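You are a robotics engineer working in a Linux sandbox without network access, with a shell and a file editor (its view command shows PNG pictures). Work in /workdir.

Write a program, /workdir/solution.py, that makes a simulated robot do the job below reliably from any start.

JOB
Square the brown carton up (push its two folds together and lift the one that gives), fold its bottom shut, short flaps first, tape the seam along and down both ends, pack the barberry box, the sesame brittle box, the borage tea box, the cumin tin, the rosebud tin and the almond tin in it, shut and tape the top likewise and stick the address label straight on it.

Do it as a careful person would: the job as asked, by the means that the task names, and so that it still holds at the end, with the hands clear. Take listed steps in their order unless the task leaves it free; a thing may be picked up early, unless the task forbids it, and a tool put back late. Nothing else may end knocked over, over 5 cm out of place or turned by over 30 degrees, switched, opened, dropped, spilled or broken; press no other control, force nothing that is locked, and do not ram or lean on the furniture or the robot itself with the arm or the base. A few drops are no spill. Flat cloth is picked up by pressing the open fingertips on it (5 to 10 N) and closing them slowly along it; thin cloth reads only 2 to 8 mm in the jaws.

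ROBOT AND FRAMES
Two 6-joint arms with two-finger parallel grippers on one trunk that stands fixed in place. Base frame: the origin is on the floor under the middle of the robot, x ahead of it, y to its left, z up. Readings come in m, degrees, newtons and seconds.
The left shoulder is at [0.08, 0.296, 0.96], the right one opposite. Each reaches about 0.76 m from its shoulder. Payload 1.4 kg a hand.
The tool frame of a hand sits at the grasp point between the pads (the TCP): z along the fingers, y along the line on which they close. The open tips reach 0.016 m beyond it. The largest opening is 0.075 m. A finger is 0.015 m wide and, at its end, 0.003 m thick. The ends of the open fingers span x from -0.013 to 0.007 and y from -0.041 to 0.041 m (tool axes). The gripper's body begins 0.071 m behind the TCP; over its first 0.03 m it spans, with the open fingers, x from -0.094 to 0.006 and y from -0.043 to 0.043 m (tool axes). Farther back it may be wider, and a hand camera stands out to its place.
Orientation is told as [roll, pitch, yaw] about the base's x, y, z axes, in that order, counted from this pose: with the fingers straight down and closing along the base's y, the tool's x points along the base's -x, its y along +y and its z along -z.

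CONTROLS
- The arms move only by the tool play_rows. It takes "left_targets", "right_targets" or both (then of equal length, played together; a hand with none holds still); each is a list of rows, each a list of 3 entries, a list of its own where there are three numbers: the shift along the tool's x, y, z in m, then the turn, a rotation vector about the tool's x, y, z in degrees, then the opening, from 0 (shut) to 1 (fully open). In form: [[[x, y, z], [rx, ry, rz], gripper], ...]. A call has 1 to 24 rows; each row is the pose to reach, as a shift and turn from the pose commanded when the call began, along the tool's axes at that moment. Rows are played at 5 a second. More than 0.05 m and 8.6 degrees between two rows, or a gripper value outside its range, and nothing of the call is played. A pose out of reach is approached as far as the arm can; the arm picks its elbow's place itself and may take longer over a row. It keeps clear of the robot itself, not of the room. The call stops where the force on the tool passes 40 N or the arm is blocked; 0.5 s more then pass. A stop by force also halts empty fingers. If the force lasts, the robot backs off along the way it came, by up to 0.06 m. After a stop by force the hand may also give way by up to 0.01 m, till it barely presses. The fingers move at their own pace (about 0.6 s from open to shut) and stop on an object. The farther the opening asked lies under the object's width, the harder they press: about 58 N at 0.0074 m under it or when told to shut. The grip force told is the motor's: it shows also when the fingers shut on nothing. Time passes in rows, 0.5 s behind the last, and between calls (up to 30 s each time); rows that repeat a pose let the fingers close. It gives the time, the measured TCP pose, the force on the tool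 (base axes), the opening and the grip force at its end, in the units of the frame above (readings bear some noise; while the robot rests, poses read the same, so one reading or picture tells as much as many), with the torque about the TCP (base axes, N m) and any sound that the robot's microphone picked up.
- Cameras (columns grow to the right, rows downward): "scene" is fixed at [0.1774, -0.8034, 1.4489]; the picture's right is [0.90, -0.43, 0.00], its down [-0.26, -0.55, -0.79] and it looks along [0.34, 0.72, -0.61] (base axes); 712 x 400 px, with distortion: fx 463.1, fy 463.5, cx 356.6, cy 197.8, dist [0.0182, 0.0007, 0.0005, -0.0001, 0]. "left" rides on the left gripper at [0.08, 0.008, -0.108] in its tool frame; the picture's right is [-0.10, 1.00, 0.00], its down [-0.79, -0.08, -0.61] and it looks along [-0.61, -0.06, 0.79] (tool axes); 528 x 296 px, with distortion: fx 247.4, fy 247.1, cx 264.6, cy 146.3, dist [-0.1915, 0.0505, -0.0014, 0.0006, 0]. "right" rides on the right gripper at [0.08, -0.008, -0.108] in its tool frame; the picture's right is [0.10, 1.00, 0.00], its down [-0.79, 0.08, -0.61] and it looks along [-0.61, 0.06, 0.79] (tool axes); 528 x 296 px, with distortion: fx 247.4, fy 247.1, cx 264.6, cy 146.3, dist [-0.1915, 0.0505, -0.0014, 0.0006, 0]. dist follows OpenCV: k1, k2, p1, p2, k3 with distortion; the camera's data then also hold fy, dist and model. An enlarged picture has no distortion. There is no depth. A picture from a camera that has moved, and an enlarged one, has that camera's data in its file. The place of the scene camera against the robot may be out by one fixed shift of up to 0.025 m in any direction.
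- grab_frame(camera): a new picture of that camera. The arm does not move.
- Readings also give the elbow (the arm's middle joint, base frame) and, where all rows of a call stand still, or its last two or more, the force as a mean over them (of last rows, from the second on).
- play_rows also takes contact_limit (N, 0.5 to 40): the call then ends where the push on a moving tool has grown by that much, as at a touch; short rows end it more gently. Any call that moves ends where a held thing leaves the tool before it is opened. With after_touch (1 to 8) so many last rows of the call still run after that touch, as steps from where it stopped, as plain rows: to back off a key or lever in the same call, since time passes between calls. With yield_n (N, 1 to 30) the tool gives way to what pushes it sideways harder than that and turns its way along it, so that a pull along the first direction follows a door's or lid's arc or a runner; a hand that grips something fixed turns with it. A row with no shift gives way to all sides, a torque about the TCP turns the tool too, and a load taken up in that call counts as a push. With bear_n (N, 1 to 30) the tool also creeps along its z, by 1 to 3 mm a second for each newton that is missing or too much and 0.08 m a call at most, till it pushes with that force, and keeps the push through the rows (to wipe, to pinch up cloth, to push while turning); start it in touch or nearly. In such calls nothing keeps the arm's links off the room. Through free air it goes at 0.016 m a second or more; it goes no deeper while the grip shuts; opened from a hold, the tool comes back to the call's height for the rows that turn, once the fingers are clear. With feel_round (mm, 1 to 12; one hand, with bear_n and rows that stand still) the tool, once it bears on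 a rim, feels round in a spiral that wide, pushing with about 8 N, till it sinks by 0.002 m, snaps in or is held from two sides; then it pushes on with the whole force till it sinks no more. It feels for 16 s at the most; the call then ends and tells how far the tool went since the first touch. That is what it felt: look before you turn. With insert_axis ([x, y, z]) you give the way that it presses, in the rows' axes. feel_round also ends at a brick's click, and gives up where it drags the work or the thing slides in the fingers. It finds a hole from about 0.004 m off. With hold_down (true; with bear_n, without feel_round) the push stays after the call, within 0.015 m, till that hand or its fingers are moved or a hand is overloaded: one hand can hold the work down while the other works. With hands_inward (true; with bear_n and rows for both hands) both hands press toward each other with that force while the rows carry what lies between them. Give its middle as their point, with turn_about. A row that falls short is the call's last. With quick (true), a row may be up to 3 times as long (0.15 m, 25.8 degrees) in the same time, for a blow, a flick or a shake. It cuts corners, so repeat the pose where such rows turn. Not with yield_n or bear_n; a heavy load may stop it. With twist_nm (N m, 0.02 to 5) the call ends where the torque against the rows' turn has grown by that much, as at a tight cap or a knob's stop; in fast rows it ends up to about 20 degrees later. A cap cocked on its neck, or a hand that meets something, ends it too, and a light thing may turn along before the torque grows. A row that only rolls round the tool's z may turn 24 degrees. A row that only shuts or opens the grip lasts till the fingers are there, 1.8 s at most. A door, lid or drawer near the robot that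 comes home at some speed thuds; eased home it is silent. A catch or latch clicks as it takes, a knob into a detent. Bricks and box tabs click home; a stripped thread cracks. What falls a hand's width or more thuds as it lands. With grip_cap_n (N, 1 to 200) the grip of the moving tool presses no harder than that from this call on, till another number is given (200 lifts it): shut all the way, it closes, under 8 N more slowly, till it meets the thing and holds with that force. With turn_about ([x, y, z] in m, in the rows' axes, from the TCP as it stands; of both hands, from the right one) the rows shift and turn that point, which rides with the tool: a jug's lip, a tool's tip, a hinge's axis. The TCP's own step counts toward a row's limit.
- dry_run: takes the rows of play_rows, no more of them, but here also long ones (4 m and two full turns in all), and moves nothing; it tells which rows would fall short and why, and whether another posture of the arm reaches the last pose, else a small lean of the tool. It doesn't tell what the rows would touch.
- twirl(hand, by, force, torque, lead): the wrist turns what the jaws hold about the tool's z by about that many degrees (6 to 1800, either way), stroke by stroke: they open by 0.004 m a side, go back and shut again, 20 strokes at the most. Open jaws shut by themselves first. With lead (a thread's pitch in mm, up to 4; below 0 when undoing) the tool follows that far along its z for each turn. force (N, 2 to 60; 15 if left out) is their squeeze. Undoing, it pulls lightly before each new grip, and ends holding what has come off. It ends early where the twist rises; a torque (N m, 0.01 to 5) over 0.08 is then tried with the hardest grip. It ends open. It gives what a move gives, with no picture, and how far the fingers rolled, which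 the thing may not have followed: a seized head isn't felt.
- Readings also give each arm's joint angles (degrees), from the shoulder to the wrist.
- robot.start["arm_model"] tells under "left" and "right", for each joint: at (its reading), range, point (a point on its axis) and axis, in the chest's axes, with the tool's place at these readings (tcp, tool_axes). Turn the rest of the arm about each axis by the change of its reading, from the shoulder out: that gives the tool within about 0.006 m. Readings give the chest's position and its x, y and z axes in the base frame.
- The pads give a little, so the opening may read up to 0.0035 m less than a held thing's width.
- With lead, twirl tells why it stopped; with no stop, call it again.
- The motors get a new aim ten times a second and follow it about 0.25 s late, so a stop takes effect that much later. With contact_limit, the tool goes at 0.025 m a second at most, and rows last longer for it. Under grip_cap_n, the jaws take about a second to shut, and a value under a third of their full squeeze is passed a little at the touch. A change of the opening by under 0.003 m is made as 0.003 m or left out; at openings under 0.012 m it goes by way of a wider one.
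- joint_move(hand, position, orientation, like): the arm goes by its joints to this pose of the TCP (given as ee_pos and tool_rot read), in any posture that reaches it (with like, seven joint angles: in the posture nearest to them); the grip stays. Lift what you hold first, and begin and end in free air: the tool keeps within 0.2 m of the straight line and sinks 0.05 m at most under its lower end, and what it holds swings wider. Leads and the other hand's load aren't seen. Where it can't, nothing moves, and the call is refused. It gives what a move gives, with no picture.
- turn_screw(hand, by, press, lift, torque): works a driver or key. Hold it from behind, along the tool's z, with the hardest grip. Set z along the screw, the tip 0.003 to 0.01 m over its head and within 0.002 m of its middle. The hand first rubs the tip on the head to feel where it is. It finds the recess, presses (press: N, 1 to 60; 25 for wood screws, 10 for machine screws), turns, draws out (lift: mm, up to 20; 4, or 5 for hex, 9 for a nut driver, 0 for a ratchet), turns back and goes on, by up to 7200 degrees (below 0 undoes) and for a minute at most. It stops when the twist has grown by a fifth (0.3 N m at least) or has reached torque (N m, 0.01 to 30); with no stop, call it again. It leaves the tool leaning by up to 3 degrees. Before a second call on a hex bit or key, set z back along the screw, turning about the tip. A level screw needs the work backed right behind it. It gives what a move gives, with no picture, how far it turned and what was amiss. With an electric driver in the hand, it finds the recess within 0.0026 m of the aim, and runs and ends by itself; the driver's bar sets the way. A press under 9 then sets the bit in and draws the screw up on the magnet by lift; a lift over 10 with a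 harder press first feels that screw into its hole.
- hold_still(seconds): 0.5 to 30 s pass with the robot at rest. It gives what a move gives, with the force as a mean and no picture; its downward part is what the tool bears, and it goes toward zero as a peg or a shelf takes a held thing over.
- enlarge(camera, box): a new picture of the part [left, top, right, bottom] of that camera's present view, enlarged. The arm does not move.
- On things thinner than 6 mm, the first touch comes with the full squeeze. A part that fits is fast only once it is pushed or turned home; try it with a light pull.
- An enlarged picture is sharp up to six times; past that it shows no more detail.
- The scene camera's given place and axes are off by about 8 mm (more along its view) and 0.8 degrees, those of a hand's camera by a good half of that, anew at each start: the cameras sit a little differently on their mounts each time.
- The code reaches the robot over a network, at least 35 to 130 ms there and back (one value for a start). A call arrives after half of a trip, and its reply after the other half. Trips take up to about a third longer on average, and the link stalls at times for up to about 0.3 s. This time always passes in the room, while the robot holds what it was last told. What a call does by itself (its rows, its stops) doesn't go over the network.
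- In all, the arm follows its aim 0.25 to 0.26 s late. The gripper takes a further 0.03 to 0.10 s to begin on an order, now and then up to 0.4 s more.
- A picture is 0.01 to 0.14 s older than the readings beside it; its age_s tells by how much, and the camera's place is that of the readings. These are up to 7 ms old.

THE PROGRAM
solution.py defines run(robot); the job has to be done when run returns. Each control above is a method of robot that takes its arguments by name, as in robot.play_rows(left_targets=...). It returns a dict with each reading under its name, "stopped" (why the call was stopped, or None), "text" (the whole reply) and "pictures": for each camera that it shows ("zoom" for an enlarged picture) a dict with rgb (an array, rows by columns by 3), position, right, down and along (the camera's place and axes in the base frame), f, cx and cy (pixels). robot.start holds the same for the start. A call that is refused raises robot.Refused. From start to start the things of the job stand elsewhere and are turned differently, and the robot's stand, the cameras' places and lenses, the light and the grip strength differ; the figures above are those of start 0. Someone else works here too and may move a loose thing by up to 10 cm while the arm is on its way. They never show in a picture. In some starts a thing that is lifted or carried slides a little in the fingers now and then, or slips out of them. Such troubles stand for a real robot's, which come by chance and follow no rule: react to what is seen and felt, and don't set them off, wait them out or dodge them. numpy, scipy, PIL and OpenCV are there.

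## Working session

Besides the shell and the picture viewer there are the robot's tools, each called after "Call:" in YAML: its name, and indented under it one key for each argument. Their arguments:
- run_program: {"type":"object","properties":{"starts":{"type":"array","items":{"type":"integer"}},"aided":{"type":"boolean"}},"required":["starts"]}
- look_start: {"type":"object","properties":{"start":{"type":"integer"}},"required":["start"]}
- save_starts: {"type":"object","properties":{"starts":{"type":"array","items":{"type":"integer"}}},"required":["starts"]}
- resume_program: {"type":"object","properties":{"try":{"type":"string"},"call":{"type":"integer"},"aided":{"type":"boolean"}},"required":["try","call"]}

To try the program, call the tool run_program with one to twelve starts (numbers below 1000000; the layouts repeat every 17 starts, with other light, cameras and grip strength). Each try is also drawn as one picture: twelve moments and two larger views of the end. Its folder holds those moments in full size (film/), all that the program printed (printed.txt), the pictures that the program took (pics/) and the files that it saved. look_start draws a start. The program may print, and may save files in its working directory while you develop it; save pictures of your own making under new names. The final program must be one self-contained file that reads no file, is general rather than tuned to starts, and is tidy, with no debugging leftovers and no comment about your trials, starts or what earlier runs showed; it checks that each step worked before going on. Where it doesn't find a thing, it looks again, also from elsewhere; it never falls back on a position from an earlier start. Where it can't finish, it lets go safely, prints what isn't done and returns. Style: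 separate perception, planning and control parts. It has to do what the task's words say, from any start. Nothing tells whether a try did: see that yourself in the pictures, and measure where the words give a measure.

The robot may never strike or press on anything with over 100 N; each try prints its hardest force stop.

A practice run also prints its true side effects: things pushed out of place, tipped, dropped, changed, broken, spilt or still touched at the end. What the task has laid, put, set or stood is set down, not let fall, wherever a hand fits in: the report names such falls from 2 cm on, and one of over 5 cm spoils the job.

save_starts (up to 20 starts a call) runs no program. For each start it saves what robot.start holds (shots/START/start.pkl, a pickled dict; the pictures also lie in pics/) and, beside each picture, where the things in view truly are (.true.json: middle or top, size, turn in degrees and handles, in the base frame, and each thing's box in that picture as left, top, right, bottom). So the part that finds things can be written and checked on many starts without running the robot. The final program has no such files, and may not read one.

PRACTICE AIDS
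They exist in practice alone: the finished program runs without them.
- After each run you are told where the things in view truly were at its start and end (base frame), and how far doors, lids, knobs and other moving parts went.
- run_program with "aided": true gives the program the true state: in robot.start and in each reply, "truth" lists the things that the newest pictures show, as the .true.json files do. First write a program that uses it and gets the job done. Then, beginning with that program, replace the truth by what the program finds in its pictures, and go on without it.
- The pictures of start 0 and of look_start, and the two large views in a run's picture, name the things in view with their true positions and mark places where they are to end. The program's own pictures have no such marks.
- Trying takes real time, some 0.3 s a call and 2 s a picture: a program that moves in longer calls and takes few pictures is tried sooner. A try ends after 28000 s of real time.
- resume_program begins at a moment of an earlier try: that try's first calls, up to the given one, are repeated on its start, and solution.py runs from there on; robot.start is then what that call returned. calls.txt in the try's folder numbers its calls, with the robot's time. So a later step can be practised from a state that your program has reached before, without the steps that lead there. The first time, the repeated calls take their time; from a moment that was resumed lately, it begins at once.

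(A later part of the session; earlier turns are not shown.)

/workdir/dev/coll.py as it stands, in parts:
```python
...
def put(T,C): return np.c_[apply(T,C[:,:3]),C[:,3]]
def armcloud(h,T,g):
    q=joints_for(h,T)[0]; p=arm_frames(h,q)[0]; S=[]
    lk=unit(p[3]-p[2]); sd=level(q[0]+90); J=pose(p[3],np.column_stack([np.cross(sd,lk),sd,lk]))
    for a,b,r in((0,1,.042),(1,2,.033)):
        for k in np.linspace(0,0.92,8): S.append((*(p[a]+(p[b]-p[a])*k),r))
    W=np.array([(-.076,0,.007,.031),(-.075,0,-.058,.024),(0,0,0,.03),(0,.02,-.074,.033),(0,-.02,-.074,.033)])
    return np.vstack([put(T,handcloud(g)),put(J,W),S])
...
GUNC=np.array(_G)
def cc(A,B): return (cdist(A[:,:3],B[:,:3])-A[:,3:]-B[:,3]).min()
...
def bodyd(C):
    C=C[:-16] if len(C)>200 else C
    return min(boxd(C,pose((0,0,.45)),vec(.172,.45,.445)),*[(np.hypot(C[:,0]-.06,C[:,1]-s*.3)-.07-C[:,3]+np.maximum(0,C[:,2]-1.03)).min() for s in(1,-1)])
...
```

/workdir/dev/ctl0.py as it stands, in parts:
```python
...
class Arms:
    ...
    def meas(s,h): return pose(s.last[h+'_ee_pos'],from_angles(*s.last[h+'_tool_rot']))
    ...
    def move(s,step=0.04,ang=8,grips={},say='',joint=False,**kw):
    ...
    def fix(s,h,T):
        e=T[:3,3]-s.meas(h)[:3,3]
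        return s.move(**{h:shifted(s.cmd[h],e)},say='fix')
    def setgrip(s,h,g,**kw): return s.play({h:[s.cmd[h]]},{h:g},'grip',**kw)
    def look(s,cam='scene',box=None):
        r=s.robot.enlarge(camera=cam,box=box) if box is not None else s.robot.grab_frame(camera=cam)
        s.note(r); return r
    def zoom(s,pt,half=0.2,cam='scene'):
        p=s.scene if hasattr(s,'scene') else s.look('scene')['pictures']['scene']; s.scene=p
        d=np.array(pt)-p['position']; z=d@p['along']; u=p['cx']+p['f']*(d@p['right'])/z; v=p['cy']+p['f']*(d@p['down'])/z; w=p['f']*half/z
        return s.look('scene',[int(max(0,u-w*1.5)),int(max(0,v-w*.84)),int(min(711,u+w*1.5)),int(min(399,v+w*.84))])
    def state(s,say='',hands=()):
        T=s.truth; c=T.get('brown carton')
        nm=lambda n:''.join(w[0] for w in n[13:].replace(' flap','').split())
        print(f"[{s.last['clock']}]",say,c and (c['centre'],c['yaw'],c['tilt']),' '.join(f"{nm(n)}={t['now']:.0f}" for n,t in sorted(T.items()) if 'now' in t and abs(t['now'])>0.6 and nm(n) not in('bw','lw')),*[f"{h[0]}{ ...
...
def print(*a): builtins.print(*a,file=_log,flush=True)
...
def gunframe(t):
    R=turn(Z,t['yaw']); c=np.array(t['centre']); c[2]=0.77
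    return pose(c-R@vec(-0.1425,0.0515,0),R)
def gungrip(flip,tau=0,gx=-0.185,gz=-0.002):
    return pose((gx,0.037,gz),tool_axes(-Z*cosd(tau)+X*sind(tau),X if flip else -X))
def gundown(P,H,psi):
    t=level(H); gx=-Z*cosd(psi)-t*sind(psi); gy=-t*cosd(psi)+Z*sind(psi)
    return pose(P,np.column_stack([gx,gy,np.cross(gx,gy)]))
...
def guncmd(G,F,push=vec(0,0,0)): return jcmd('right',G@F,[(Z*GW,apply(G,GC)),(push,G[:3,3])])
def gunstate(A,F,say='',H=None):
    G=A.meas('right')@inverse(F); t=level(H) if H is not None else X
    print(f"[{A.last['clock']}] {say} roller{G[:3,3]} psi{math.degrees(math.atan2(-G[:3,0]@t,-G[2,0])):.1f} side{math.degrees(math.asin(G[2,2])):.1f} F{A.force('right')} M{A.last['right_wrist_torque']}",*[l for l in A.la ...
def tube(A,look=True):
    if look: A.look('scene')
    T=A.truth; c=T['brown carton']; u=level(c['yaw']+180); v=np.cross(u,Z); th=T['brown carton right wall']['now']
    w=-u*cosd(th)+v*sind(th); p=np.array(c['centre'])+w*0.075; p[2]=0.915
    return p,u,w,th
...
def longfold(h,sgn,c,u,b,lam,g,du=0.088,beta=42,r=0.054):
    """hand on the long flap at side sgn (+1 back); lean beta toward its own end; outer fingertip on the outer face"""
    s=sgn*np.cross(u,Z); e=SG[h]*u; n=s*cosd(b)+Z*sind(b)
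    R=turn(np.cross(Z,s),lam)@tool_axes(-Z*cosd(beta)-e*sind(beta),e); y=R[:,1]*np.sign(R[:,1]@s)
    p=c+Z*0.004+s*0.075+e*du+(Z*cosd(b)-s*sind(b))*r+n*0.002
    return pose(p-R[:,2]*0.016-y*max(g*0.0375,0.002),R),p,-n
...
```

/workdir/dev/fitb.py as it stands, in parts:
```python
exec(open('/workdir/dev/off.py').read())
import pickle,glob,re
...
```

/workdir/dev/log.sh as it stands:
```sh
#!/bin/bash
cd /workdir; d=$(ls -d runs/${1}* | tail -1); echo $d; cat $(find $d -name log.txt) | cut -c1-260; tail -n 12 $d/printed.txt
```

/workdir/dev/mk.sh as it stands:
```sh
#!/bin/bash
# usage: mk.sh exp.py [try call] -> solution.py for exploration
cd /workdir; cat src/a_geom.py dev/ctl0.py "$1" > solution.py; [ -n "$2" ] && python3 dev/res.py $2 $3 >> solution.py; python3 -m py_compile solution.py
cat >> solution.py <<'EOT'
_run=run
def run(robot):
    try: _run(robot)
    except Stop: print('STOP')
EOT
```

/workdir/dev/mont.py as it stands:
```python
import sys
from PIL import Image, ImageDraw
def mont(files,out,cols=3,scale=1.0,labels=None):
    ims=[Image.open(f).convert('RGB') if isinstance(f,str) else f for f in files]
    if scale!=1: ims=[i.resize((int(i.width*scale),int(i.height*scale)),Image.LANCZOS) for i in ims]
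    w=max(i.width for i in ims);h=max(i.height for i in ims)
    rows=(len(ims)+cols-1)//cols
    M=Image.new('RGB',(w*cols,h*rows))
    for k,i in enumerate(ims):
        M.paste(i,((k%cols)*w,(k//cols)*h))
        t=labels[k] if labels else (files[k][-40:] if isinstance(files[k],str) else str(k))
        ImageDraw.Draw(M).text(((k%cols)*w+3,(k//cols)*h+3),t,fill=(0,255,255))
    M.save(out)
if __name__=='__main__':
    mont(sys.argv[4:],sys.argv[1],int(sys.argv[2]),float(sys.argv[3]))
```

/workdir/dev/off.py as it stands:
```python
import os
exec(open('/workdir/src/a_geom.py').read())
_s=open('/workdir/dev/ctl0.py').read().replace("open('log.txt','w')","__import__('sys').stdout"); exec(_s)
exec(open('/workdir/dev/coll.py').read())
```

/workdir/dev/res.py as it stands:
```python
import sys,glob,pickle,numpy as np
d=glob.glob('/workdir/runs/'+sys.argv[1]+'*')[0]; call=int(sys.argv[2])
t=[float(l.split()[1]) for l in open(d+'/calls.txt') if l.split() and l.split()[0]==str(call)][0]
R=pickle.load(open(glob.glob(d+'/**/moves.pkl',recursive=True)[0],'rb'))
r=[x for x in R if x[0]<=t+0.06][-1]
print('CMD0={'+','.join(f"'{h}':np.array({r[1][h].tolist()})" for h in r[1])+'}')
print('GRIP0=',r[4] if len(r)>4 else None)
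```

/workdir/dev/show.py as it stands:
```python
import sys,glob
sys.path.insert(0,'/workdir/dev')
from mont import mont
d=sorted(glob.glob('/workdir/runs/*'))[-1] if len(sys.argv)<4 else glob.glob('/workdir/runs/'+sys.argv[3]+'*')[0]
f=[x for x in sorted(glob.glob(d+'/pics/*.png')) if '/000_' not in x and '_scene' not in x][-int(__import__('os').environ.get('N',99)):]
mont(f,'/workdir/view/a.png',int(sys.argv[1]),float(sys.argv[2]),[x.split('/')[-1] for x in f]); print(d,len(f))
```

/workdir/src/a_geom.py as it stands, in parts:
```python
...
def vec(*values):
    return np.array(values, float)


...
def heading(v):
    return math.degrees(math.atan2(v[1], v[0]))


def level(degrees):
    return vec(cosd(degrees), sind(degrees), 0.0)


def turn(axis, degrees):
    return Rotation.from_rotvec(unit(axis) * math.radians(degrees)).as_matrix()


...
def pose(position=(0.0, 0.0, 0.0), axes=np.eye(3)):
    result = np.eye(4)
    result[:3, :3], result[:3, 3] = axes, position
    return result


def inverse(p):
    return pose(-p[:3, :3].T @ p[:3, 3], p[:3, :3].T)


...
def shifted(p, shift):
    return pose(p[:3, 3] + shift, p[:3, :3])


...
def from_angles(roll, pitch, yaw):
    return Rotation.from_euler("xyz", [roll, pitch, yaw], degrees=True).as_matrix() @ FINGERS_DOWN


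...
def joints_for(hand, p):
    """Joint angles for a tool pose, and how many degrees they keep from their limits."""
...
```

```bash
cd /workdir; dev/log.sh; N=3 python3 dev/show.py 3 0.6
```

```text
runs/038_start13
[152.5] start ([0.396, -0.064, 0.866], -28.0, 90) bb=40 lb=93 lt=-1 rb=90 rw=87 l[0.3712 0.0861 0.9597] F[-1.5 -2.1  7.9] r[ 0.4206 -0.03    0.9272] F[-1.2 -1.   1.6]
[154.7] 50 ([0.396, -0.064, 0.866], -28.0, 90) bb=42 lb=93 lt=-1 rb=90 rw=87 l[0.3695 0.0825 0.9574] F[-0.8  4.  10.6]
0.0034 8.6 [-0.3806 10.0014 -0.509 ]
[156.5] 62 ([0.396, -0.065, 0.866], -28.0, 90) bb=44 lb=93 lt=-1 rb=90 rw=87 l[0.3682 0.0808 0.955 ] F[-0.5  2.4 14. ]
0.0049 9.7 [ 3.3286 17.0371  7.9504]
[157.8] 72 ([0.396, -0.065, 0.866], -28.0, 90) bb=46 lb=93 lt=-1 rb=90 rw=87 l[0.3681 0.0803 0.9527] F[-1.7  0.4 15.9]
0.0092 13.1 [ 7.3219 23.6494 14.3926]
[160.4] out ([0.396, -0.065, 0.866], -28.0, 90) bb=47 fb=-1 lb=93 lt=-1 rb=90 rw=87
[161.6] 74 ([0.394, -0.069, 0.866], -28.0, 90) bb=51 fb=-1 lb=85 lt=-1 rb=89 rw=87 l[0.3613 0.0709 0.9374] F[ 1.9 -0.1 11. ]
[163.1] 82 ([0.394, -0.069, 0.866], -28.0, 90) bb=72 fb=-1 lb=88 lt=-1 rb=89 rw=87 l[0.3612 0.0702 0.9352] F[ 0.2 -0.6 16. ]
[165.4] 90 ([0.395, -0.067, 0.866], -28.0, 90) bb=59 fb=-1 lb=88 lt=-1 rb=89 rw=87 l[0.3629 0.0786 0.9401] F[-6.2  4.6 27.1]
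[167.3]  l [0.3832 0.0799 0.9486] err[ 89.9 -52.7  97.4] 29.2d F[-0.1  0.3  1.6] w0.0449 stopped in row 4 (left hand): the force on the tool passed its limit a stops so far: 1, the hardest at 40 N
[167.3] 90 ([0.407, -0.064, 0.866], -30.0, 90) bb=72 fb=-1 lb=88 lt=-1 rb=89 rw=87 l[0.3832 0.0799 0.9486] F[-0.1  0.3  1.6]
[175.9] 0 F0.0 lag3.8 slide-2.8 ([0.398, -0.065, 0.872], -29.0, 90) bb=90 fb=5 ft=4 lb=90 lt=-1 rb=90 rw=87
[177.1] 8 F3.0 lag5.3 slide-5.5 ([0.402, -0.067, 0.869], -29.0, 90) bb=90 fb=10 ft=4 lb=90 lt=-1 rb=90 rw=87
[178.2] 16 F6.4 lag2.5 slide-8.0 ([0.404, -0.068, 0.868], -29.0, 90) bb=90 fb=20 ft=4 lb=90 lt=-1 rb=90 rw=87
[179.3] 26 F8.7 lag-2.3 slide-10.6 ([0.404, -0.068, 0.867], -29.0, 90) bb=90 fb=34 ft=4 lb=90 lt=-1 rb=90 rw=87
[180.4] 36 F7.9 lag-1.9 slide-12.3 ([0.405, -0.069, 0.866], -29.0, 90) bb=90 fb=42 ft=4 lb=90 lt=-1 rb=90 rw=87
[181.5] 48 F7.3 lag-3.9 slide-13.7 ([0.405, -0.069, 0.866], -29.0, 90) bb=90 fb=55 ft=4 lb=90 lt=-1 rb=90 rw=87
[182.8] 60 F5.9 lag-4.1 slide-13.4 ([0.405, -0.068, 0.866], -29.0, 90) bb=90 fb=65 ft=3 lb=90 lt=-1 rb=90 rw=87
[183.9] 72 F4.4 lag-3.7 slide-12.0 ([0.406, -0.067, 0.866], -29.0, 90) bb=90 fb=75 ft=3 lb=90 lt=-1 rb=90 rw=87
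[185.0] 84 F3.1 lag-1.0 slide-9.6 ([0.406, -0.067, 0.866], -29.0, 90) bb=90 fb=83 ft=3 lb=90 lt=-1 rb=90 rw=87
[186.0] 90 F2.8 lag0.4 slide-6.5 ([0.406, -0.067, 0.866], -29.0, 90) bb=90 fb=87 ft=3 lb=90 lt=-1 rb=90 rw=87
[189.4] 18 ([0.407, -0.065, 0.866], -29.0, 90) bb=90 fb=90 ft=1 lb=90 lt=-1 rb=90 rw=87 l[0.3721 0.0734 0.9345] F[ 2.   5.1 18. ] r[ 0.4038 -0.0102  0.9284] F[ 0.7 -2.4 16.1]
[191.3] 0 ([0.407, -0.065, 0.866], -29.0, 90) bb=88 fb=90 ft=1 lb=90 lt=-1 rb=90 rw=87 l[0.3666 0.0713 0.9238] F[ 3.3  5.3 21. ] r[ 0.4038 -0.0103  0.9284] F[-0.3 -1.6 15.5]
[194.1] out ([0.401, -0.076, 0.866], -29.0, 90) bb=90 fb=90 ft=10 lb=90 lt=-1 rb=90 rw=87 l[0.3614 0.0619 0.9223] F[ 1.2  2.6 21.7] r[ 0.4032 -0.0726  0.9984] F[ 1.2  0.3 -1.7]
/workdir/runs/038_start13 3
```

View /workdir/view/a.png

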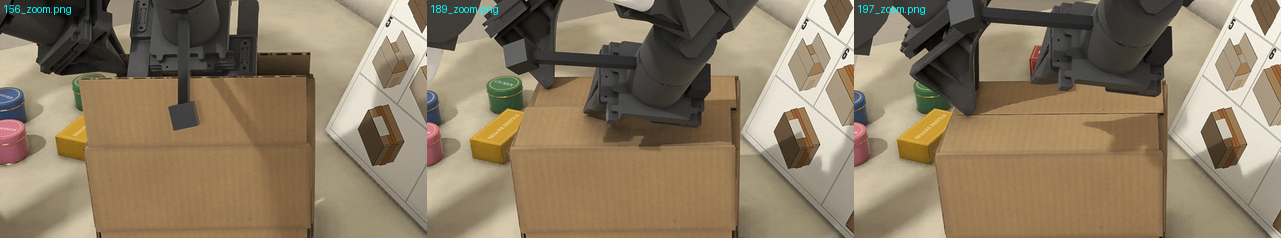

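```bash
cd /workdir
cat dev/g1.py; echo ----; cat dev/g2.py; echo ---; cat dev/g3.py; tail -3 runs/038_start13/calls.txt; cat runs/026_start13/log.txt | cut -c1-200; python3 - <<'EOT'
import json
for t in json.load(open('/workdir/shots/13/pics/000_scene.true.json')) if True else []:
    print(t if not isinstance(t,dict) else {k:v for k,v in t.items() if k!='box'})
EOT
```

```text
def run(robot):
    A=Arms(robot); h='right'
    G=gunframe({'centre':[0.457,-0.279,0.769],'yaw':-1})
    N=gungrip(False,0,-0.215)
    A.move(right=shifted(G@N,Z*0.1),left=pose((0.3,0.35,0.95),FINGERS_DOWN),joint=True); A.look('right')
    A.move(right=G@N); A.fix(h,G@N); A.state('at',[h]); A.setgrip(h,0.0); print(A.last['right_grip_width'],A.last['right_grip_force'])
    A.look('right')
    A.move(right=shifted(G@N,Z*0.05)); A.last=robot.hold_still(seconds=0.5); A.state('lifted',[h]); print(A.last['right_wrist_torque'],A.last['right_tool_rot']); A.look('right'); print(A.truth.get('red tape gun'))
    G2=pose((0.44,-0.2,0.77),turn(Z,70))
    A.move(right=shifted(G2@N,Z*0.05)); A.move(right=G2@N,step=0.015); A.setgrip(h,1.0)
    A.move(right=shifted(G2@N,Z*0.1)); A.look('right'); print(A.truth.get('red tape gun'))
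    G2=gunframe(A.truth['red tape gun']); F=gungrip(True,10)
    A.move(right=shifted(G2@F,Z*0.1),joint=True); A.look('right')
    A.move(right=G2@F); A.fix(h,G2@F); A.setgrip(h,0.0); A.look('right')
    A.move(right=shifted(G2@F,Z*0.15))
    D=gundown(vec(0.48,-0.12,0.81),120,0)
    A.move(right=D@F,joint=True); A.last=robot.hold_still(seconds=0.5); A.state('down',[h]); A.look('right'); print(A.truth.get('red tape gun')); A.zoom(D[:3,3]+Z*0.05,0.2)
----
def run(robot):
    A=Arms(robot); h='right'; A.grip[h]=0.0; F=gungrip(True,10); H=120; t=level(H)
    P0=vec(0.48,-0.13,0.762)
    RL=lean('left',Y,20); TL=tip((0.37,0.15,0.75),RL)
    A.move(right=guncmd(gundown(P0+Z*0.04,H,0),F),left=shifted(TL,Z*0.05),grips={'left':0},joint=True); gunstate(A,F,'ff',H)
    A.zoom(P0+Z*0.045,0.04)
    A.move(left=loaded('left',TL,-Z*10))
    A.move(right=guncmd(gundown(P0+Z*0.01,H,0),F),step=0.01); gunstate(A,F,'near',H)
    A.move(right=guncmd(gundown(P0,H,0),F,-Z*10),step=0.01); gunstate(A,F,'press',H)
    for s in (0.03,0.07,0.12):
        A.move(right=guncmd(gundown(P0+t*s,H,0),F,-Z*10),step=0.01); gunstate(A,F,s,H)
    A.zoom(P0+t*0.06+Z*0.03,0.08); print([n for n in A.truth if 'carton' not in n])
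    A.move(right=guncmd(gundown(P0+t*s+Z*0.03,H,0),F),step=0.01); gunstate(A,F,'up',H)
    A.zoom(P0+t*0.06+Z*0.03,0.08)
---
def run(robot):
    A=Arms(robot); h='right'; A.grip[h]=0.0; F=gungrip(True,10); H=180; t=level(H)
    A.move(left=[shifted(A.cmd['left'],Z*0.1),pose((0.3,0.45,0.95),FINGERS_DOWN)])
    P0=vec(0.44,0.119,0.76)
    for psi in (0,30,-30):
        A.move(right=guncmd(gundown(P0+Z*0.04,H,psi),F),joint=True); gunstate(A,F,'ff',H)
        A.move(right=guncmd(gundown(P0,H,psi),F,-Z*10),step=0.01); gunstate(A,F,'press',H)
        for s in (0.06,0.13):
            A.move(right=guncmd(gundown(P0+t*s,H,psi),F,-Z*10),step=0.01); gunstate(A,F,s,H)
        A.move(right=guncmd(gundown(P0+t*s+Z*0.03,H,psi),F),step=0.01); gunstate(A,F,'up',H)
        A.zoom(P0+t*0.06+Z*0.03,0.1); A.look('left')
164 194.1 s play_rows
165 194.2 s grab_frame
166 194.3 s enlarge
[4.5] at ([0.398, 0.084, 0.742], -90.0, 0) rw=2 r[ 0.3846 -0.2924  0.7687] F[ 2.9  0.2 -0.7]
0.0218 58.4
[7.9] lifted ([0.398, 0.084, 0.742], -90.0, 0) rw=2 r[ 0.3688 -0.2924  0.8073] F[-1.3 -0.8 -4.9]
[-0.08, 0.4, 0.01] [-0.4, 3.5, -0.8]
{'name': 'red tape gun', 'centre': [0.442, -0.277, 0.803], 'size': [0.307, 0.125, 0.058], 'yaw': -2.0, 'tilt': 4, 'foot_top_z': [0.763, 0.843], 'handles': [[0.349, -0.291, 0.809]]}
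{'name': 'red tape gun', 'centre': [0.34, -0.314, 0.769], 'size': [0.307, 0.125, 0.058], 'yaw': 67.0, 'tilt': 0, 'foot_top_z': [0.74, 0.798], 'handles': [[0.32, -0.407, 0.769]]}
[31.8] down ([0.398, 0.084, 0.742], -90.0, 0) rw=2 r[ 0.4892 -0.1545  0.9591] F[ 0.4 -0.2 -4. ]
{'name': 'red tape gun', 'centre': [0.485, -0.17, 0.921], 'size': [0.307, 0.125, 0.058], 'yaw': -173.0, 'tilt': 85, 'foot_top_z': [0.763, 1.078], 'handles': [[0.486, -0.153, 1.014]]}
time_s
things
```

```bash
cd /workdir; cat > dev/g4.py <<'EOT'
def run(robot):
    A=Arms(robot); h='right'
    G=gunframe({'centre':[0.457,-0.279,0.769],'yaw':-1})
    N=gungrip(False,0,-0.215)
    A.move(right=[pose((0.36,-0.22,1.0),from_angles(0,-15,0)),shifted(G@N,Z*0.1)],joint=True,grips={h:1})
    A.move(right=G@N); A.fix(h,G@N); A.setgrip(h,0.0,grip_cap_n=200)
    A.move(right=guncmd(shifted(G,Z*0.04),N))
    G2=pose((0.44,-0.21,0.77),turn(Z,70))
    A.move(right=guncmd(shifted(G2,Z*0.04),N)); A.move(right=guncmd(shifted(G2,-Z*0.002),N),step=0.015); A.move(right=G2@N); A.setgrip(h,1.0)
    A.move(right=shifted(G2@N,Z*0.1)); A.look('right'); print(A.truth.get('red tape gun'))
    G2=gunframe(A.truth['red tape gun']); F=gungrip(True,20)
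    A.move(right=shifted(G2@F,Z*0.1),joint=True)
    A.move(right=G2@F); A.fix(h,G2@F); A.setgrip(h,0.0); print(A.last['right_grip_width']); A.look('right')
    A.move(right=guncmd(shifted(G2,Z*0.15),F))
    c,u,w,th=tube(A); H=heading(u)
    D=gundown(c-u*0.17-np.cross(u,Z)*0.1+Z*0.02,H,0)
    A.move(right=guncmd(D,F),joint=True); D=gundown(c-u*0.16-Z*0.045,H,0); A.move(right=guncmd(D,F)); gunstate(A,F,'ready',H); A.look('right'); print(A.truth.get('red tape gun'),c,H); A.zoom(D[:3,3]+Z*0.05,0.15)
EOT
dev/mk.sh dev/g4.py 038 166
cat > /tmp/s.py <<'EOT'
exec(open('/workdir/dev/off.py').read())
c=vec(0.438,-0.009,0.915); u=level(151); F=gungrip(True,20); v=np.cross(u,Z)
G2=pose((0.44,-0.21,0.77),turn(Z,70)); print(joints_for('right',G2@F),joints_for('right',shifted(G2@F,Z*0.15))[1])
L=armcloud('left',longfold('left',1,c,u,90,0,0.6,0.085,35,0.05)[0],0.6)
for du,z,psi,dv in((-.17,.02,0,-.1),(-.16,-.045,0,0),(-.122,-.045,0,0),(-.12,0.01,5,0),(-.1,.018,20,0),(-.05,.018,20,0),(-.05,.018,40,0),(0,.018,20,0),(0.1,.018,40,0),(0.122,-.045,55,0)):
    G=gundown(c+u*du+Z*z+v*dv,151,psi); q,m=joints_for('right',G@F); C=armcloud('right',G@F,0.3)
    print(du,z,psi,q.round(),round(m),round(1000*cc(C,L)),round(1000*cc(put(G,GUNC),L)),round(1000*bodyd(C)))
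EOT
python3 /tmp/s.py
```

```text
(array([-33.3748,  30.6769, 126.9453,  27.1904,  19.4354,  75.8005]), np.float64(42.19946690366763)) 27.03047485206551
-0.17 0.02 0 [ -2.  28.  59.  42.  57. -34.] 31 255 213 361
-0.16 -0.045 0 [  9.  35.  65.  21.  48. -24.] 40 207 207 372
-0.122 -0.045 0 [ 12.  27.  77.  14.  46. -22.] 42 170 169 341
-0.12 0.01 5 [ 14.  23.  71.  23.  42. -24.] 46 158 154 352
-0.1 0.018 20 [ 24.   7.  92.  12.  28. -32.] 60 77 99 314
-0.05 0.018 20 [ 30.   1.  99.  10.  22. -29.] 66 34 52 278
-0.05 0.018 40 [ 45.  -7. 117.  -5.   3. -43.] 58 -24 -26 237
0 0.018 20 [ 38.  -4. 105.   9.  15. -26.] 70 -8 6 245
0.1 0.018 40 [ 73.  -8. 118.  -3. -24. -35.] 57 -27 -26 162
0.122 -0.045 55 [ 87.   6. 131. -32. -41. -47.] 44 8 -10 69
```

Call:
resume_program:
  try: "038_start13"
  call: 166
  aided: true

```text
start 13: the program ran to its end; ended at 228 s after 25 calls; force stops 1, the hardest at 40 N; side effects: pc carton back bottom is still touched; pc carton front bottom is still touched; pc gun is still touched; picture: runs/039_start13/film.png
truly, at the start (base frame, m): brown carton middle [0.398, 0.084, 0.742], turned -90.0 degrees; barberry box middle [0.627, 0.404, 0.758], turned -34.0 degrees; brown carton inside top [0.353, 0.084, 0.818], turned -90.0 degrees; sesame brittle box middle [0.387, 0.292, 0.755], turned 38.0 degrees; borage tea box middle [0.587, 0.266, 0.76], turned -62.0 degrees; cumin tin middle [0.424, 0.397, 0.759], turned -56.0 degrees; rosebud tin middle [0.282, 0.316, 0.76], turned 137.0 degrees; almond tin middle [0.305, 0.409, 0.76], turned -60.0 degrees; address label middle [0.558, -0.449, 0.815], turned -81.0 degrees; brown carton back bottom flap middle [0.308, -0.065, 0.751], turned to 0.0 degrees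 (shut 90.0, open 0.0); brown carton right bottom flap middle [0.311, -0.1, 0.744], turned to -0.0 degrees (shut 90.0, open 0.0); brown carton front bottom flap middle [0.309, 0.085, 0.742], turned to 0.0 degrees (shut 90.0, open 0.0); brown carton left bottom flap middle [0.313, 0.12, 0.748], turned to 0.0 degrees (shut 90.0, open 0.0); brown carton back wall middle [0.397, -0.066, 0.751], turned to 178.0 degrees (shut 90.0, open 0.0); brown carton right wall middle [0.396, -0.101, 0.744], turned to 2.0 degrees (shut 90.0, open 0.0); brown carton left wall middle [0.398, 0.119, 0.748], turned to 2.0 degrees (shut 90.0, open 0.0)
truly, at the end (base frame, m): brown carton middle [0.401, -0.076, 0.866], turned -29.0 degrees; barberry box middle [0.627, 0.404, 0.758], turned -34.0 degrees; brown carton inside top [0.438, -0.009, 0.91], turned -29.0 degrees; sesame brittle box middle [0.387, 0.292, 0.755], turned 38.0 degrees; cumin tin middle [0.424, 0.397, 0.759], turned -56.0 degrees; address label middle [0.558, -0.449, 0.815], turned -81.0 degrees; brown carton left bottom flap middle [0.376, 0.024, 0.913], turned to 90.0 degrees (shut 90.0, open 0.0); brown carton left wall middle [0.343, 0.044, 0.866], turned to 87.4 degrees (shut 90.0, open 0.0); red tape gun middle [0.617, -0.11, 1.012], turned -70.0 degrees; brown carton back bottom flap middle [0.462, 0.022, 0.916], turned to 90.3 degrees (shut 90.0, open 0.0); brown carton front bottom flap middle [0.419, -0.042, 0.916], turned to 90.3 degrees (shut 90.0, open 0.0); brown carton back wall middle [0.481, 0.056, 0.866], turned to 92.6 degrees (shut 90.0, open 0.0); brown carton left top flap middle [0.342, 0.045, 0.781], turned to -1.4 degrees (shut 90.0, open 0.0); brown carton right bottom flap middle [0.506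, -0.044, 0.913], turned to 90.0 degrees (shut 90.0, open 0.0); brown carton front top flap middle [0.404, -0.07, 0.777], turned to 9.6 degrees (shut 90.0, open 0.0); brown carton right wall middle [0.539, -0.064, 0.866], turned to 87.4 degrees (shut 90.0, open 0.0)
truly, parts that move: brown carton back bottom flap turns from 90 (shut) to 0 (open) degrees: 0 at the start, 0 to 90.3 on the way, 90.3 at the end; brown carton right bottom flap turns from 90 (shut) to 0 (open) degrees: -0 at the start, -0 to 90 on the way, 90 at the end; brown carton front bottom flap turns from 90 (shut) to 0 (open) degrees: 0 at the start, -0.9 to 90.3 on the way, 90.3 at the end; brown carton left bottom flap turns from 90 (shut) to 0 (open) degrees: 0 at the start, 0 to 92.8 on the way, 90 at the end; brown carton back wall turns from 90 (shut) to 0 (open) degrees: 178 at the start, 92.6 to 178 on the way, 92.6 at the end; brown carton right wall turns from 90 (shut) to 0 (open) degrees: 2 at the start, 2 to 87.4 on the way, 87.4 at the end; brown carton left wall turns from 90 (shut) to 0 (open) degrees: 2 at the start, 2 to 87.4 on the way, 87.4 at the end; brown carton front top flap turns from 90 (shut) to 0 (open) degrees: 0.1 at the start, 0.1 to 9.9 on the way, 9.6 at the end
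```

```bash
cd /workdir; dev/log.sh; tail -1 $(ls -d runs/*|tail -1)/calls.txt; N=2 python3 dev/show.py 2 0.9
```

```text
runs/039_start13
{'name': 'red tape gun', 'centre': [0.351, -0.327, 0.769], 'size': [0.307, 0.125, 0.058], 'yaw': 69.0, 'tilt': 0, 'foot_top_z': [0.74, 0.798], 'handles': [[0.334, -0.42, 0.769]]}
0.0218
[227.7] ready roller[ 0.5731 -0.0866  0.8694] psi-0.5 side0.8 F[-6.7 -1.7 -5.3] M[0.03, 0.17, 0.07] stops so far: 1, the hardest at 40 N
{'name': 'red tape gun', 'centre': [0.617, -0.11, 1.012], 'size': [0.307, 0.125, 0.058], 'yaw': -70.0, 'tilt': 89, 'foot_top_z': [0.857, 1.167], 'handles': [[0.601, -0.099, 1.105]]} [ 0.4403 -0.0121  0.915 ] 151.0
191 228.0 s enlarge
/workdir/runs/039_start13 2
```

View /workdir/view/a.png

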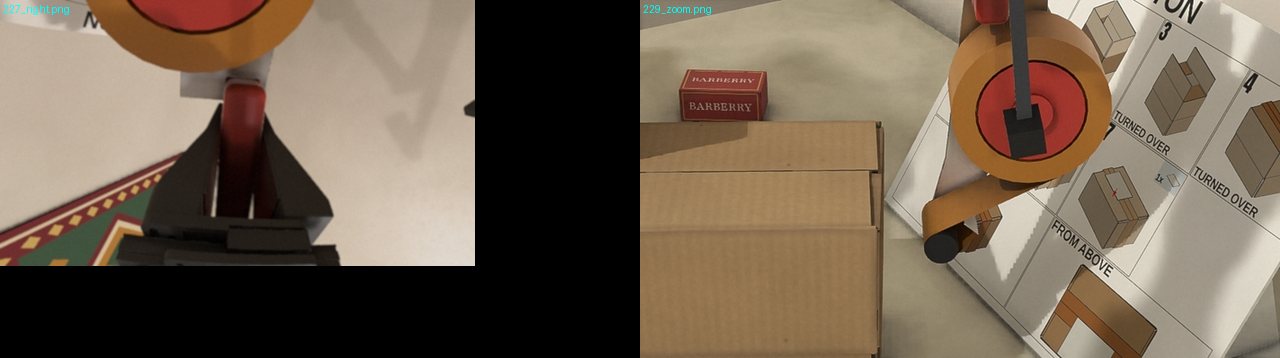

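```bash
cd /workdir; cat > dev/g5.py <<'EOT'
def run(robot):
    A=Arms(robot); h='right'; F=gungrip(True,20)
    c,u,w,th=tube(A); H=heading(u); names=set(A.truth)
    def go(du,z,psi,f,pic=False):
        P=c+u*du+Z*z
        A.move(right=guncmd(gundown(P,H,psi),F,f),step=0.006,ang=4); gunstate(A,F,(du,z),H)
        G=A.meas(h)@inverse(F); e=G[:3,3]-c; print('    ',np.round([e@u,e@np.cross(u,Z),e[2]],4))
        if pic: A.zoom(P,0.07); A.state(); print(set(A.truth)-names)
    go(-0.13,-0.045,0,0*u)
    go(-0.122,-0.045,0,u*5,True)
    go(-0.122,-0.02,0,u*5+Z*2,True)
    go(-0.122,0.004,0,u*5+Z*2)
    go(-0.118,0.014,5,u*4-Z*3)
    go(-0.108,0.018,10,u*3-Z*8,True)
    go(-0.08,0.018,10,u*4-Z*10)
    go(-0.04,0.018,10,u*4-Z*10,True)
EOT
dev/mk.sh dev/g5.py 039 191
```

```text
(no output)
```

Call:
resume_program:
  try: "039_start13"
  call: 191
  aided: true

```text
start 13: the program crashed; ended at 228 s after 1 calls; force stops 0; side effects: pc carton back bottom is still touched; pc carton front bottom is still touched; pc gun is still touched; picture: runs/040_start13/film.png
truly, at the start (base frame, m): brown carton middle [0.398, 0.084, 0.742], turned -90.0 degrees; barberry box middle [0.627, 0.404, 0.758], turned -34.0 degrees; brown carton inside top [0.353, 0.084, 0.818], turned -90.0 degrees; sesame brittle box middle [0.387, 0.292, 0.755], turned 38.0 degrees; borage tea box middle [0.587, 0.266, 0.76], turned -62.0 degrees; cumin tin middle [0.424, 0.397, 0.759], turned -56.0 degrees; rosebud tin middle [0.282, 0.316, 0.76], turned 137.0 degrees; almond tin middle [0.305, 0.409, 0.76], turned -60.0 degrees; address label middle [0.558, -0.449, 0.815], turned -81.0 degrees; brown carton back bottom flap middle [0.308, -0.065, 0.751],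 turned to 0.0 degrees (shut 90.0, open 0.0); brown carton right bottom flap middle [0.311, -0.1, 0.744], turned to -0.0 degrees (shut 90.0, open 0.0); brown carton front bottom flap middle [0.309, 0.085, 0.742], turned to 0.0 degrees (shut 90.0, open 0.0); brown carton left bottom flap middle [0.313, 0.12, 0.748], turned to 0.0 degrees (shut 90.0, open 0.0); brown carton back wall middle [0.397, -0.066, 0.751], turned to 178.0 degrees (shut 90.0, open 0.0); brown carton right wall middle [0.396, -0.101, 0.744], turned to 2.0 degrees (shut 90.0, open 0.0); brown carton left wall middle [0.398, 0.119, 0.748], turned to 2.0 degrees (shut 90.0, open 0.0)
truly, at the end (base frame, m): brown carton middle [0.401, -0.076, 0.866], turned -29.0 degrees; barberry box middle [0.627, 0.404, 0.758], turned -34.0 degrees; brown carton inside top [0.438, -0.009, 0.91], turned -29.0 degrees; sesame brittle box middle [0.387, 0.292, 0.755], turned 38.0 degrees; borage tea box middle [0.587, 0.266, 0.76], turned -62.0 degrees; cumin tin middle [0.424, 0.397, 0.759], turned -56.0 degrees; address label middle [0.558, -0.449, 0.815], turned -81.0 degrees; brown carton left bottom flap middle [0.376, 0.024, 0.913], turned to 90.0 degrees (shut 90.0, open 0.0); brown carton left wall middle [0.343, 0.044, 0.866], turned to 87.4 degrees (shut 90.0, open 0.0); red tape gun middle [0.62, -0.106, 1.012], turned 46.0 degrees; brown carton back bottom flap middle [0.462, 0.022, 0.916], turned to 90.3 degrees (shut 90.0, open 0.0); brown carton front bottom flap middle [0.419, -0.042, 0.916], turned to 90.3 degrees (shut 90.0, open 0.0); brown carton back wall middle [0.481, 0.056, 0.866], turned to 92.6 degrees (shut 90.0, open 0.0); brown carton left top flap middle [0.342, 0.045, 0.781], turned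 to -1.4 degrees (shut 90.0, open 0.0); brown carton right bottom flap middle [0.506, -0.044, 0.913], turned to 90.0 degrees (shut 90.0, open 0.0); brown carton back top flap middle [0.484, 0.06, 0.777], turned to -8.0 degrees (shut 90.0, open 0.0)
truly, parts that move: brown carton back bottom flap turns from 90 (shut) to 0 (open) degrees: 0 at the start, 0 to 90.3 on the way, 90.3 at the end; brown carton right bottom flap turns from 90 (shut) to 0 (open) degrees: -0 at the start, -0 to 90 on the way, 90 at the end; brown carton front bottom flap turns from 90 (shut) to 0 (open) degrees: 0 at the start, 0 to 90.3 on the way, 90.3 at the end; brown carton left bottom flap turns from 90 (shut) to 0 (open) degrees: 0 at the start, 0 to 90 on the way, 90 at the end; brown carton back wall turns from 90 (shut) to 0 (open) degrees: 178 at the start, 92.6 to 178 on the way, 92.6 at the end; brown carton right wall turns from 90 (shut) to 0 (open) degrees: 2 at the start, 2 to 2 on the way, 2 at the end; brown carton left wall turns from 90 (shut) to 0 (open) degrees: 2 at the start, 2 to 87.4 on the way, 87.4 at the end; brown carton left top flap turns from 90 (shut) to 0 (open) degrees: -1.4 at the start, -1.4 to -1.4 on the way, -1.4 at the end
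Traceback (most recent call last):
  File "solution.py", line 379, in run
    try: _run(robot)
         ~~~~^^^^^^^
  File "solution.py", line 361, in run
    c,u,w,th=tube(A); H=heading(u); names=set(A.truth)
             ~~~~^^^
  File "solution.py", line 300, in tube
    T=A.truth; c=T['brown carton']; u=level(c['yaw']+180); v=np.cross(u,Z); th=T['brown carton right wall']['now']
                                                                               ~^^^^^^^^^^^^^^^^^^^^^^^^^^^
KeyError: 'brown carton right wall'
```

```bash
cd /workdir; dev/log.sh; tail -1 $(ls -d runs/*|tail -1)/calls.txt; N=4 python3 dev/show.py 2 0.8
```

```text
runs/040_start13
  File "solution.py", line 379, in run
    try: _run(robot)
         ~~~~^^^^^^^
  File "solution.py", line 361, in run
    c,u,w,th=tube(A); H=heading(u); names=set(A.truth)
             ~~~~^^^
  File "solution.py", line 300, in tube
    T=A.truth; c=T['brown carton']; u=level(c['yaw']+180); v=np.cross(u,Z); th=T['brown carton right wall']['now']
                                                                               ~^^^^^^^^^^^^^^^^^^^^^^^^^^^
KeyError: 'brown carton right wall'
192 228.0 s grab_frame
/workdir/runs/040_start13 1
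```

View /workdir/view/a.png

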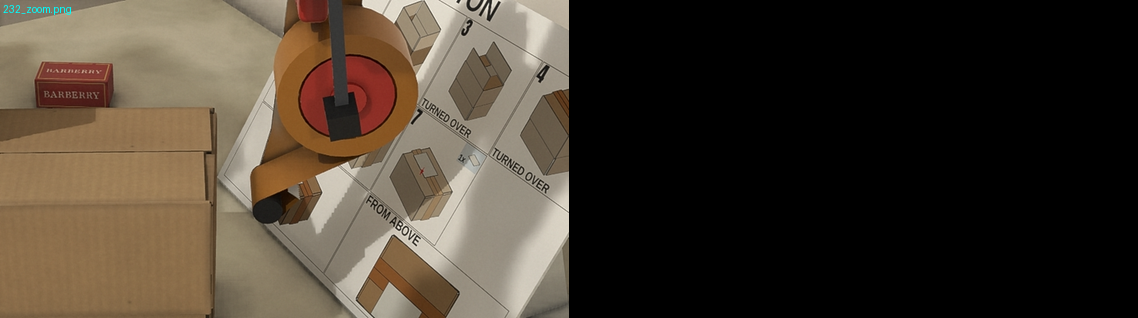

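```bash
cd /workdir; sed -i "s/th=T\['brown carton right wall'\]\['now'\]/th=(T.get('brown carton right wall') or T.get('brown carton left wall') or {'now':88})['now']/" dev/ctl0.py; dev/mk.sh dev/g5.py 039 191
```

```text
(no output)
```

Call:
resume_program:
  try: "039_start13"
  call: 191
  aided: true

```text
start 13: the program ran to its end; ended at 244 s after 14 calls; force stops 0; side effects: pc carton back bottom is still touched; pc carton front bottom is still touched; pc gun is still touched; picture: runs/041_start13/film.png
truly, at the start (base frame, m): brown carton middle [0.398, 0.084, 0.742], turned -90.0 degrees; barberry box middle [0.627, 0.404, 0.758], turned -34.0 degrees; brown carton inside top [0.353, 0.084, 0.818], turned -90.0 degrees; sesame brittle box middle [0.387, 0.292, 0.755], turned 38.0 degrees; borage tea box middle [0.587, 0.266, 0.76], turned -62.0 degrees; cumin tin middle [0.424, 0.397, 0.759], turned -56.0 degrees; rosebud tin middle [0.282, 0.316, 0.76], turned 137.0 degrees; almond tin middle [0.305, 0.409, 0.76], turned -60.0 degrees; address label middle [0.558, -0.449, 0.815], turned -81.0 degrees; brown carton back bottom flap middle [0.308, -0.065, 0.751], turned to 0.0 degrees (shut 90.0, open 0.0); brown carton right bottom flap middle [0.311, -0.1, 0.744], turned to -0.0 degrees (shut 90.0, open 0.0); brown carton front bottom flap middle [0.309, 0.085, 0.742], turned to 0.0 degrees (shut 90.0, open 0.0); brown carton left bottom flap middle [0.313, 0.12, 0.748], turned to 0.0 degrees (shut 90.0, open 0.0); brown carton back wall middle [0.397, -0.066, 0.751], turned to 178.0 degrees (shut 90.0, open 0.0); brown carton right wall middle [0.396, -0.101, 0.744], turned to 2.0 degrees (shut 90.0, open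 0.0); brown carton left wall middle [0.398, 0.119, 0.748], turned to 2.0 degrees (shut 90.0, open 0.0)
truly, at the end (base frame, m): brown carton middle [0.401, -0.075, 0.866], turned -29.0 degrees; barberry box middle [0.627, 0.404, 0.758], turned -34.0 degrees; brown carton inside top [0.438, -0.008, 0.91], turned -29.0 degrees; sesame brittle box middle [0.387, 0.292, 0.755], turned 38.0 degrees; borage tea box middle [0.587, 0.266, 0.76], turned -62.0 degrees; cumin tin middle [0.424, 0.397, 0.759], turned -56.0 degrees; rosebud tin middle [0.282, 0.316, 0.76], turned 137.0 degrees; almond tin middle [0.305, 0.409, 0.76], turned -60.0 degrees; address label middle [0.558, -0.449, 0.815], turned -81.0 degrees; brown carton left bottom flap middle [0.375, 0.024, 0.912], turned to 90.0 degrees (shut 90.0, open 0.0); brown carton left wall middle [0.343, 0.044, 0.866], turned to 87.4 degrees (shut 90.0, open 0.0); red tape gun middle [0.479, -0.022, 1.076], turned 19.0 degrees; brown carton back bottom flap middle [0.462, 0.023, 0.916], turned to 90.3 degrees (shut 90.0, open 0.0); brown carton front bottom flap middle [0.419, -0.042, 0.916], turned to 90.3 degrees (shut 90.0, open 0.0); brown carton back wall middle [0.48, 0.056, 0.866], turned to 92.6 degrees (shut 90.0, open 0.0); brown carton left top flap middle [0.342, 0.045, 0.781], turned to -1.3 degrees (shut 90.0, open 0.0)
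truly, parts that move: brown carton back bottom flap turns from 90 (shut) to 0 (open) degrees: 0 at the start, 0 to 90.3 on the way, 90.3 at the end; brown carton right bottom flap turns from 90 (shut) to 0 (open) degrees: -0 at the start, -0 to 90 on the way, 90 at the end; brown carton front bottom flap turns from 90 (shut) to 0 (open) degrees: 0 at the start, 0 to 90.3 on the way, 90.3 at the end; brown carton left bottom flap turns from 90 (shut) to 0 (open) degrees: 0 at the start, 0 to 90 on the way, 90 at the end; brown carton back wall turns from 90 (shut) to 0 (open) degrees: 178 at the start, 92.6 to 178 on the way, 92.6 at the end; brown carton right wall turns from 90 (shut) to 0 (open) degrees: 2 at the start, 2 to 87.4 on the way, 87.4 at the end; brown carton left wall turns from 90 (shut) to 0 (open) degrees: 2 at the start, 2 to 87.4 on the way, 87.4 at the end; brown carton left top flap turns from 90 (shut) to 0 (open) degrees: -1.4 at the start, -1.4 to -1.3 on the way, -1.3 at the end
```

```bash
cd /workdir; dev/log.sh | sed 's/stops so far.*//'; tail -1 $(ls -d runs/*|tail -1)/calls.txt; N=4 python3 dev/show.py 2 0.8
```

```text
runs/041_start13
[229.6] (-0.13, -0.045) roller[ 0.5481 -0.0772  0.8643] psi-0.7 side1.4 F[ 3.   0.6 -3.7] M[0.03, 0.13, 0.01] 
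     [-0.1258 -0.0046 -0.0507]
[232.2] (-0.122, -0.045) roller[ 0.5401 -0.073   0.863 ] psi-1.4 side1.4 F[ 3.2 -3.3 -4.7] M[-0.42, -0.59, 0.0] 
     [-0.1168 -0.0049 -0.052 ]
[232.2]  ([0.401, -0.076, 0.866], -29.0, 90) bb=90 bt=-8 fb=90 lb=90 lt=-1 rb=90 rw=87
{'brown carton right wall', 'almond tin', 'rosebud tin'}
[234.5] (-0.122, -0.02) roller[ 0.5406 -0.0688  0.8964] psi-1.0 side0.6 F[ 2.3 -2.7 -5.4] M[-0.48, -0.6, -0.13] heard: rip 
     [-0.1152 -0.001  -0.0186]
[234.5]  ([0.399, -0.075, 0.867], -29.0, 90) bb=90 bt=-8 fb=90 lb=90 lt=-1 rb=90 rw=87
{'brown carton right wall', 'almond tin', 'rosebud tin'}
[236.2] (-0.122, 0.004) roller[ 0.5352 -0.0631  0.9303] psi-1.3 side-0.4 F[-4.3 -2.9 -6.6] M[-0.3, -0.49, -0.04] heard: rip 
     [-0.1077  0.0014  0.0153]
[237.6] (-0.118, 0.014) roller[ 0.4931 -0.0431  0.9301] psi-3.1 side0.9 F[-2.  -1.3 -1.6] M[0.11, 0.14, 0.05] 
     [-0.0612 -0.0015  0.0151]
[239.6] (-0.108, 0.018) roller[ 0.489  -0.0444  0.927 ] psi2.6 side1.2 F[ 2.6 -0.2  6.4] M[0.0, 0.32, 0.0] 
     [-0.0582 -0.0047  0.012 ]
[239.6]  ([0.401, -0.075, 0.866], -29.0, 90) bb=90 bt=-8 fb=90 lb=90 lt=-1 rb=90 rw=87
{'brown carton right wall', 'almond tin', 'rosebud tin'}
[241.9] (-0.08, 0.018) roller[ 0.4728 -0.0317  0.9258] psi3.8 side1.2 F[ 2.5 -1.1  7.8] M[-0.09, 0.05, 0.03] heard: snap, rip 
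     [-0.0379 -0.0013  0.0108]
[244.0] (-0.04, 0.018) roller[ 0.4391 -0.0128  0.9255] psi3.8 side0.9 F[2.7 0.5 8.5] M[-0.09, 0.15, -0.12] 
     [ 0.0007 -0.0012  0.0105]
[244.0]  ([0.401, -0.075, 0.866], -29.0, 90) bb=90 bt=-8 fb=90 lb=90 lt=-1 rb=90 rw=87
{'brown carton right wall', 'almond tin', 'rosebud tin'}
205 244.1 s enlarge
/workdir/runs/041_start13 4
```

View /workdir/view/a.png

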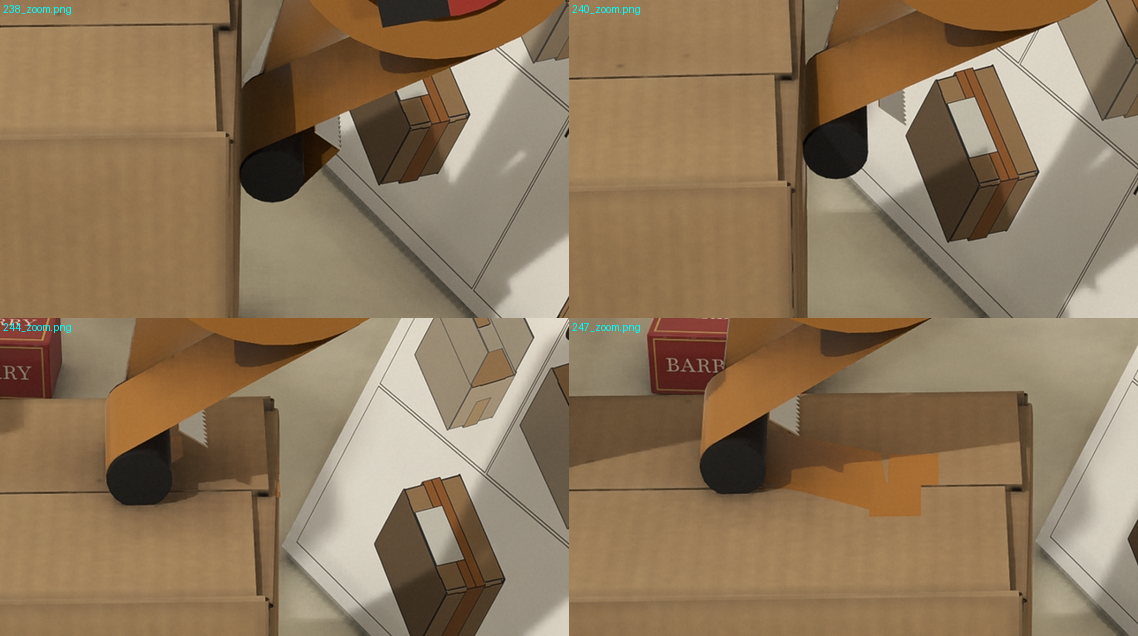

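```bash
cd /workdir
ls runs/041_start13/film runs/041_start13/pics | head -40; python3 - <<'EOT'
from PIL import Image
im=Image.open('/workdir/runs/041_start13/pics/247_zoom.png'); print(im.size); im.resize((im.width*3//2,im.height*3//2),Image.LANCZOS).save('/workdir/view/a.png')
EOT
```

```text
runs/041_start13/film:
00_228s.png
01_228s.png
02_228s.png
03_228s.png
04_228s.png
05_228s.png
06_232s.png
07_232s.png
08_232s.png
09_232s.png
10_244s.png
11_244s.png

runs/041_start13/pics:
233_zoom.json
233_zoom.png
234_scene.json
234_scene.png
237_scene.json
237_scene.png
238_zoom.json
238_zoom.png
240_zoom.json
240_zoom.png
244_zoom.json
244_zoom.png
247_zoom.json
247_zoom.png
(712, 398)
```

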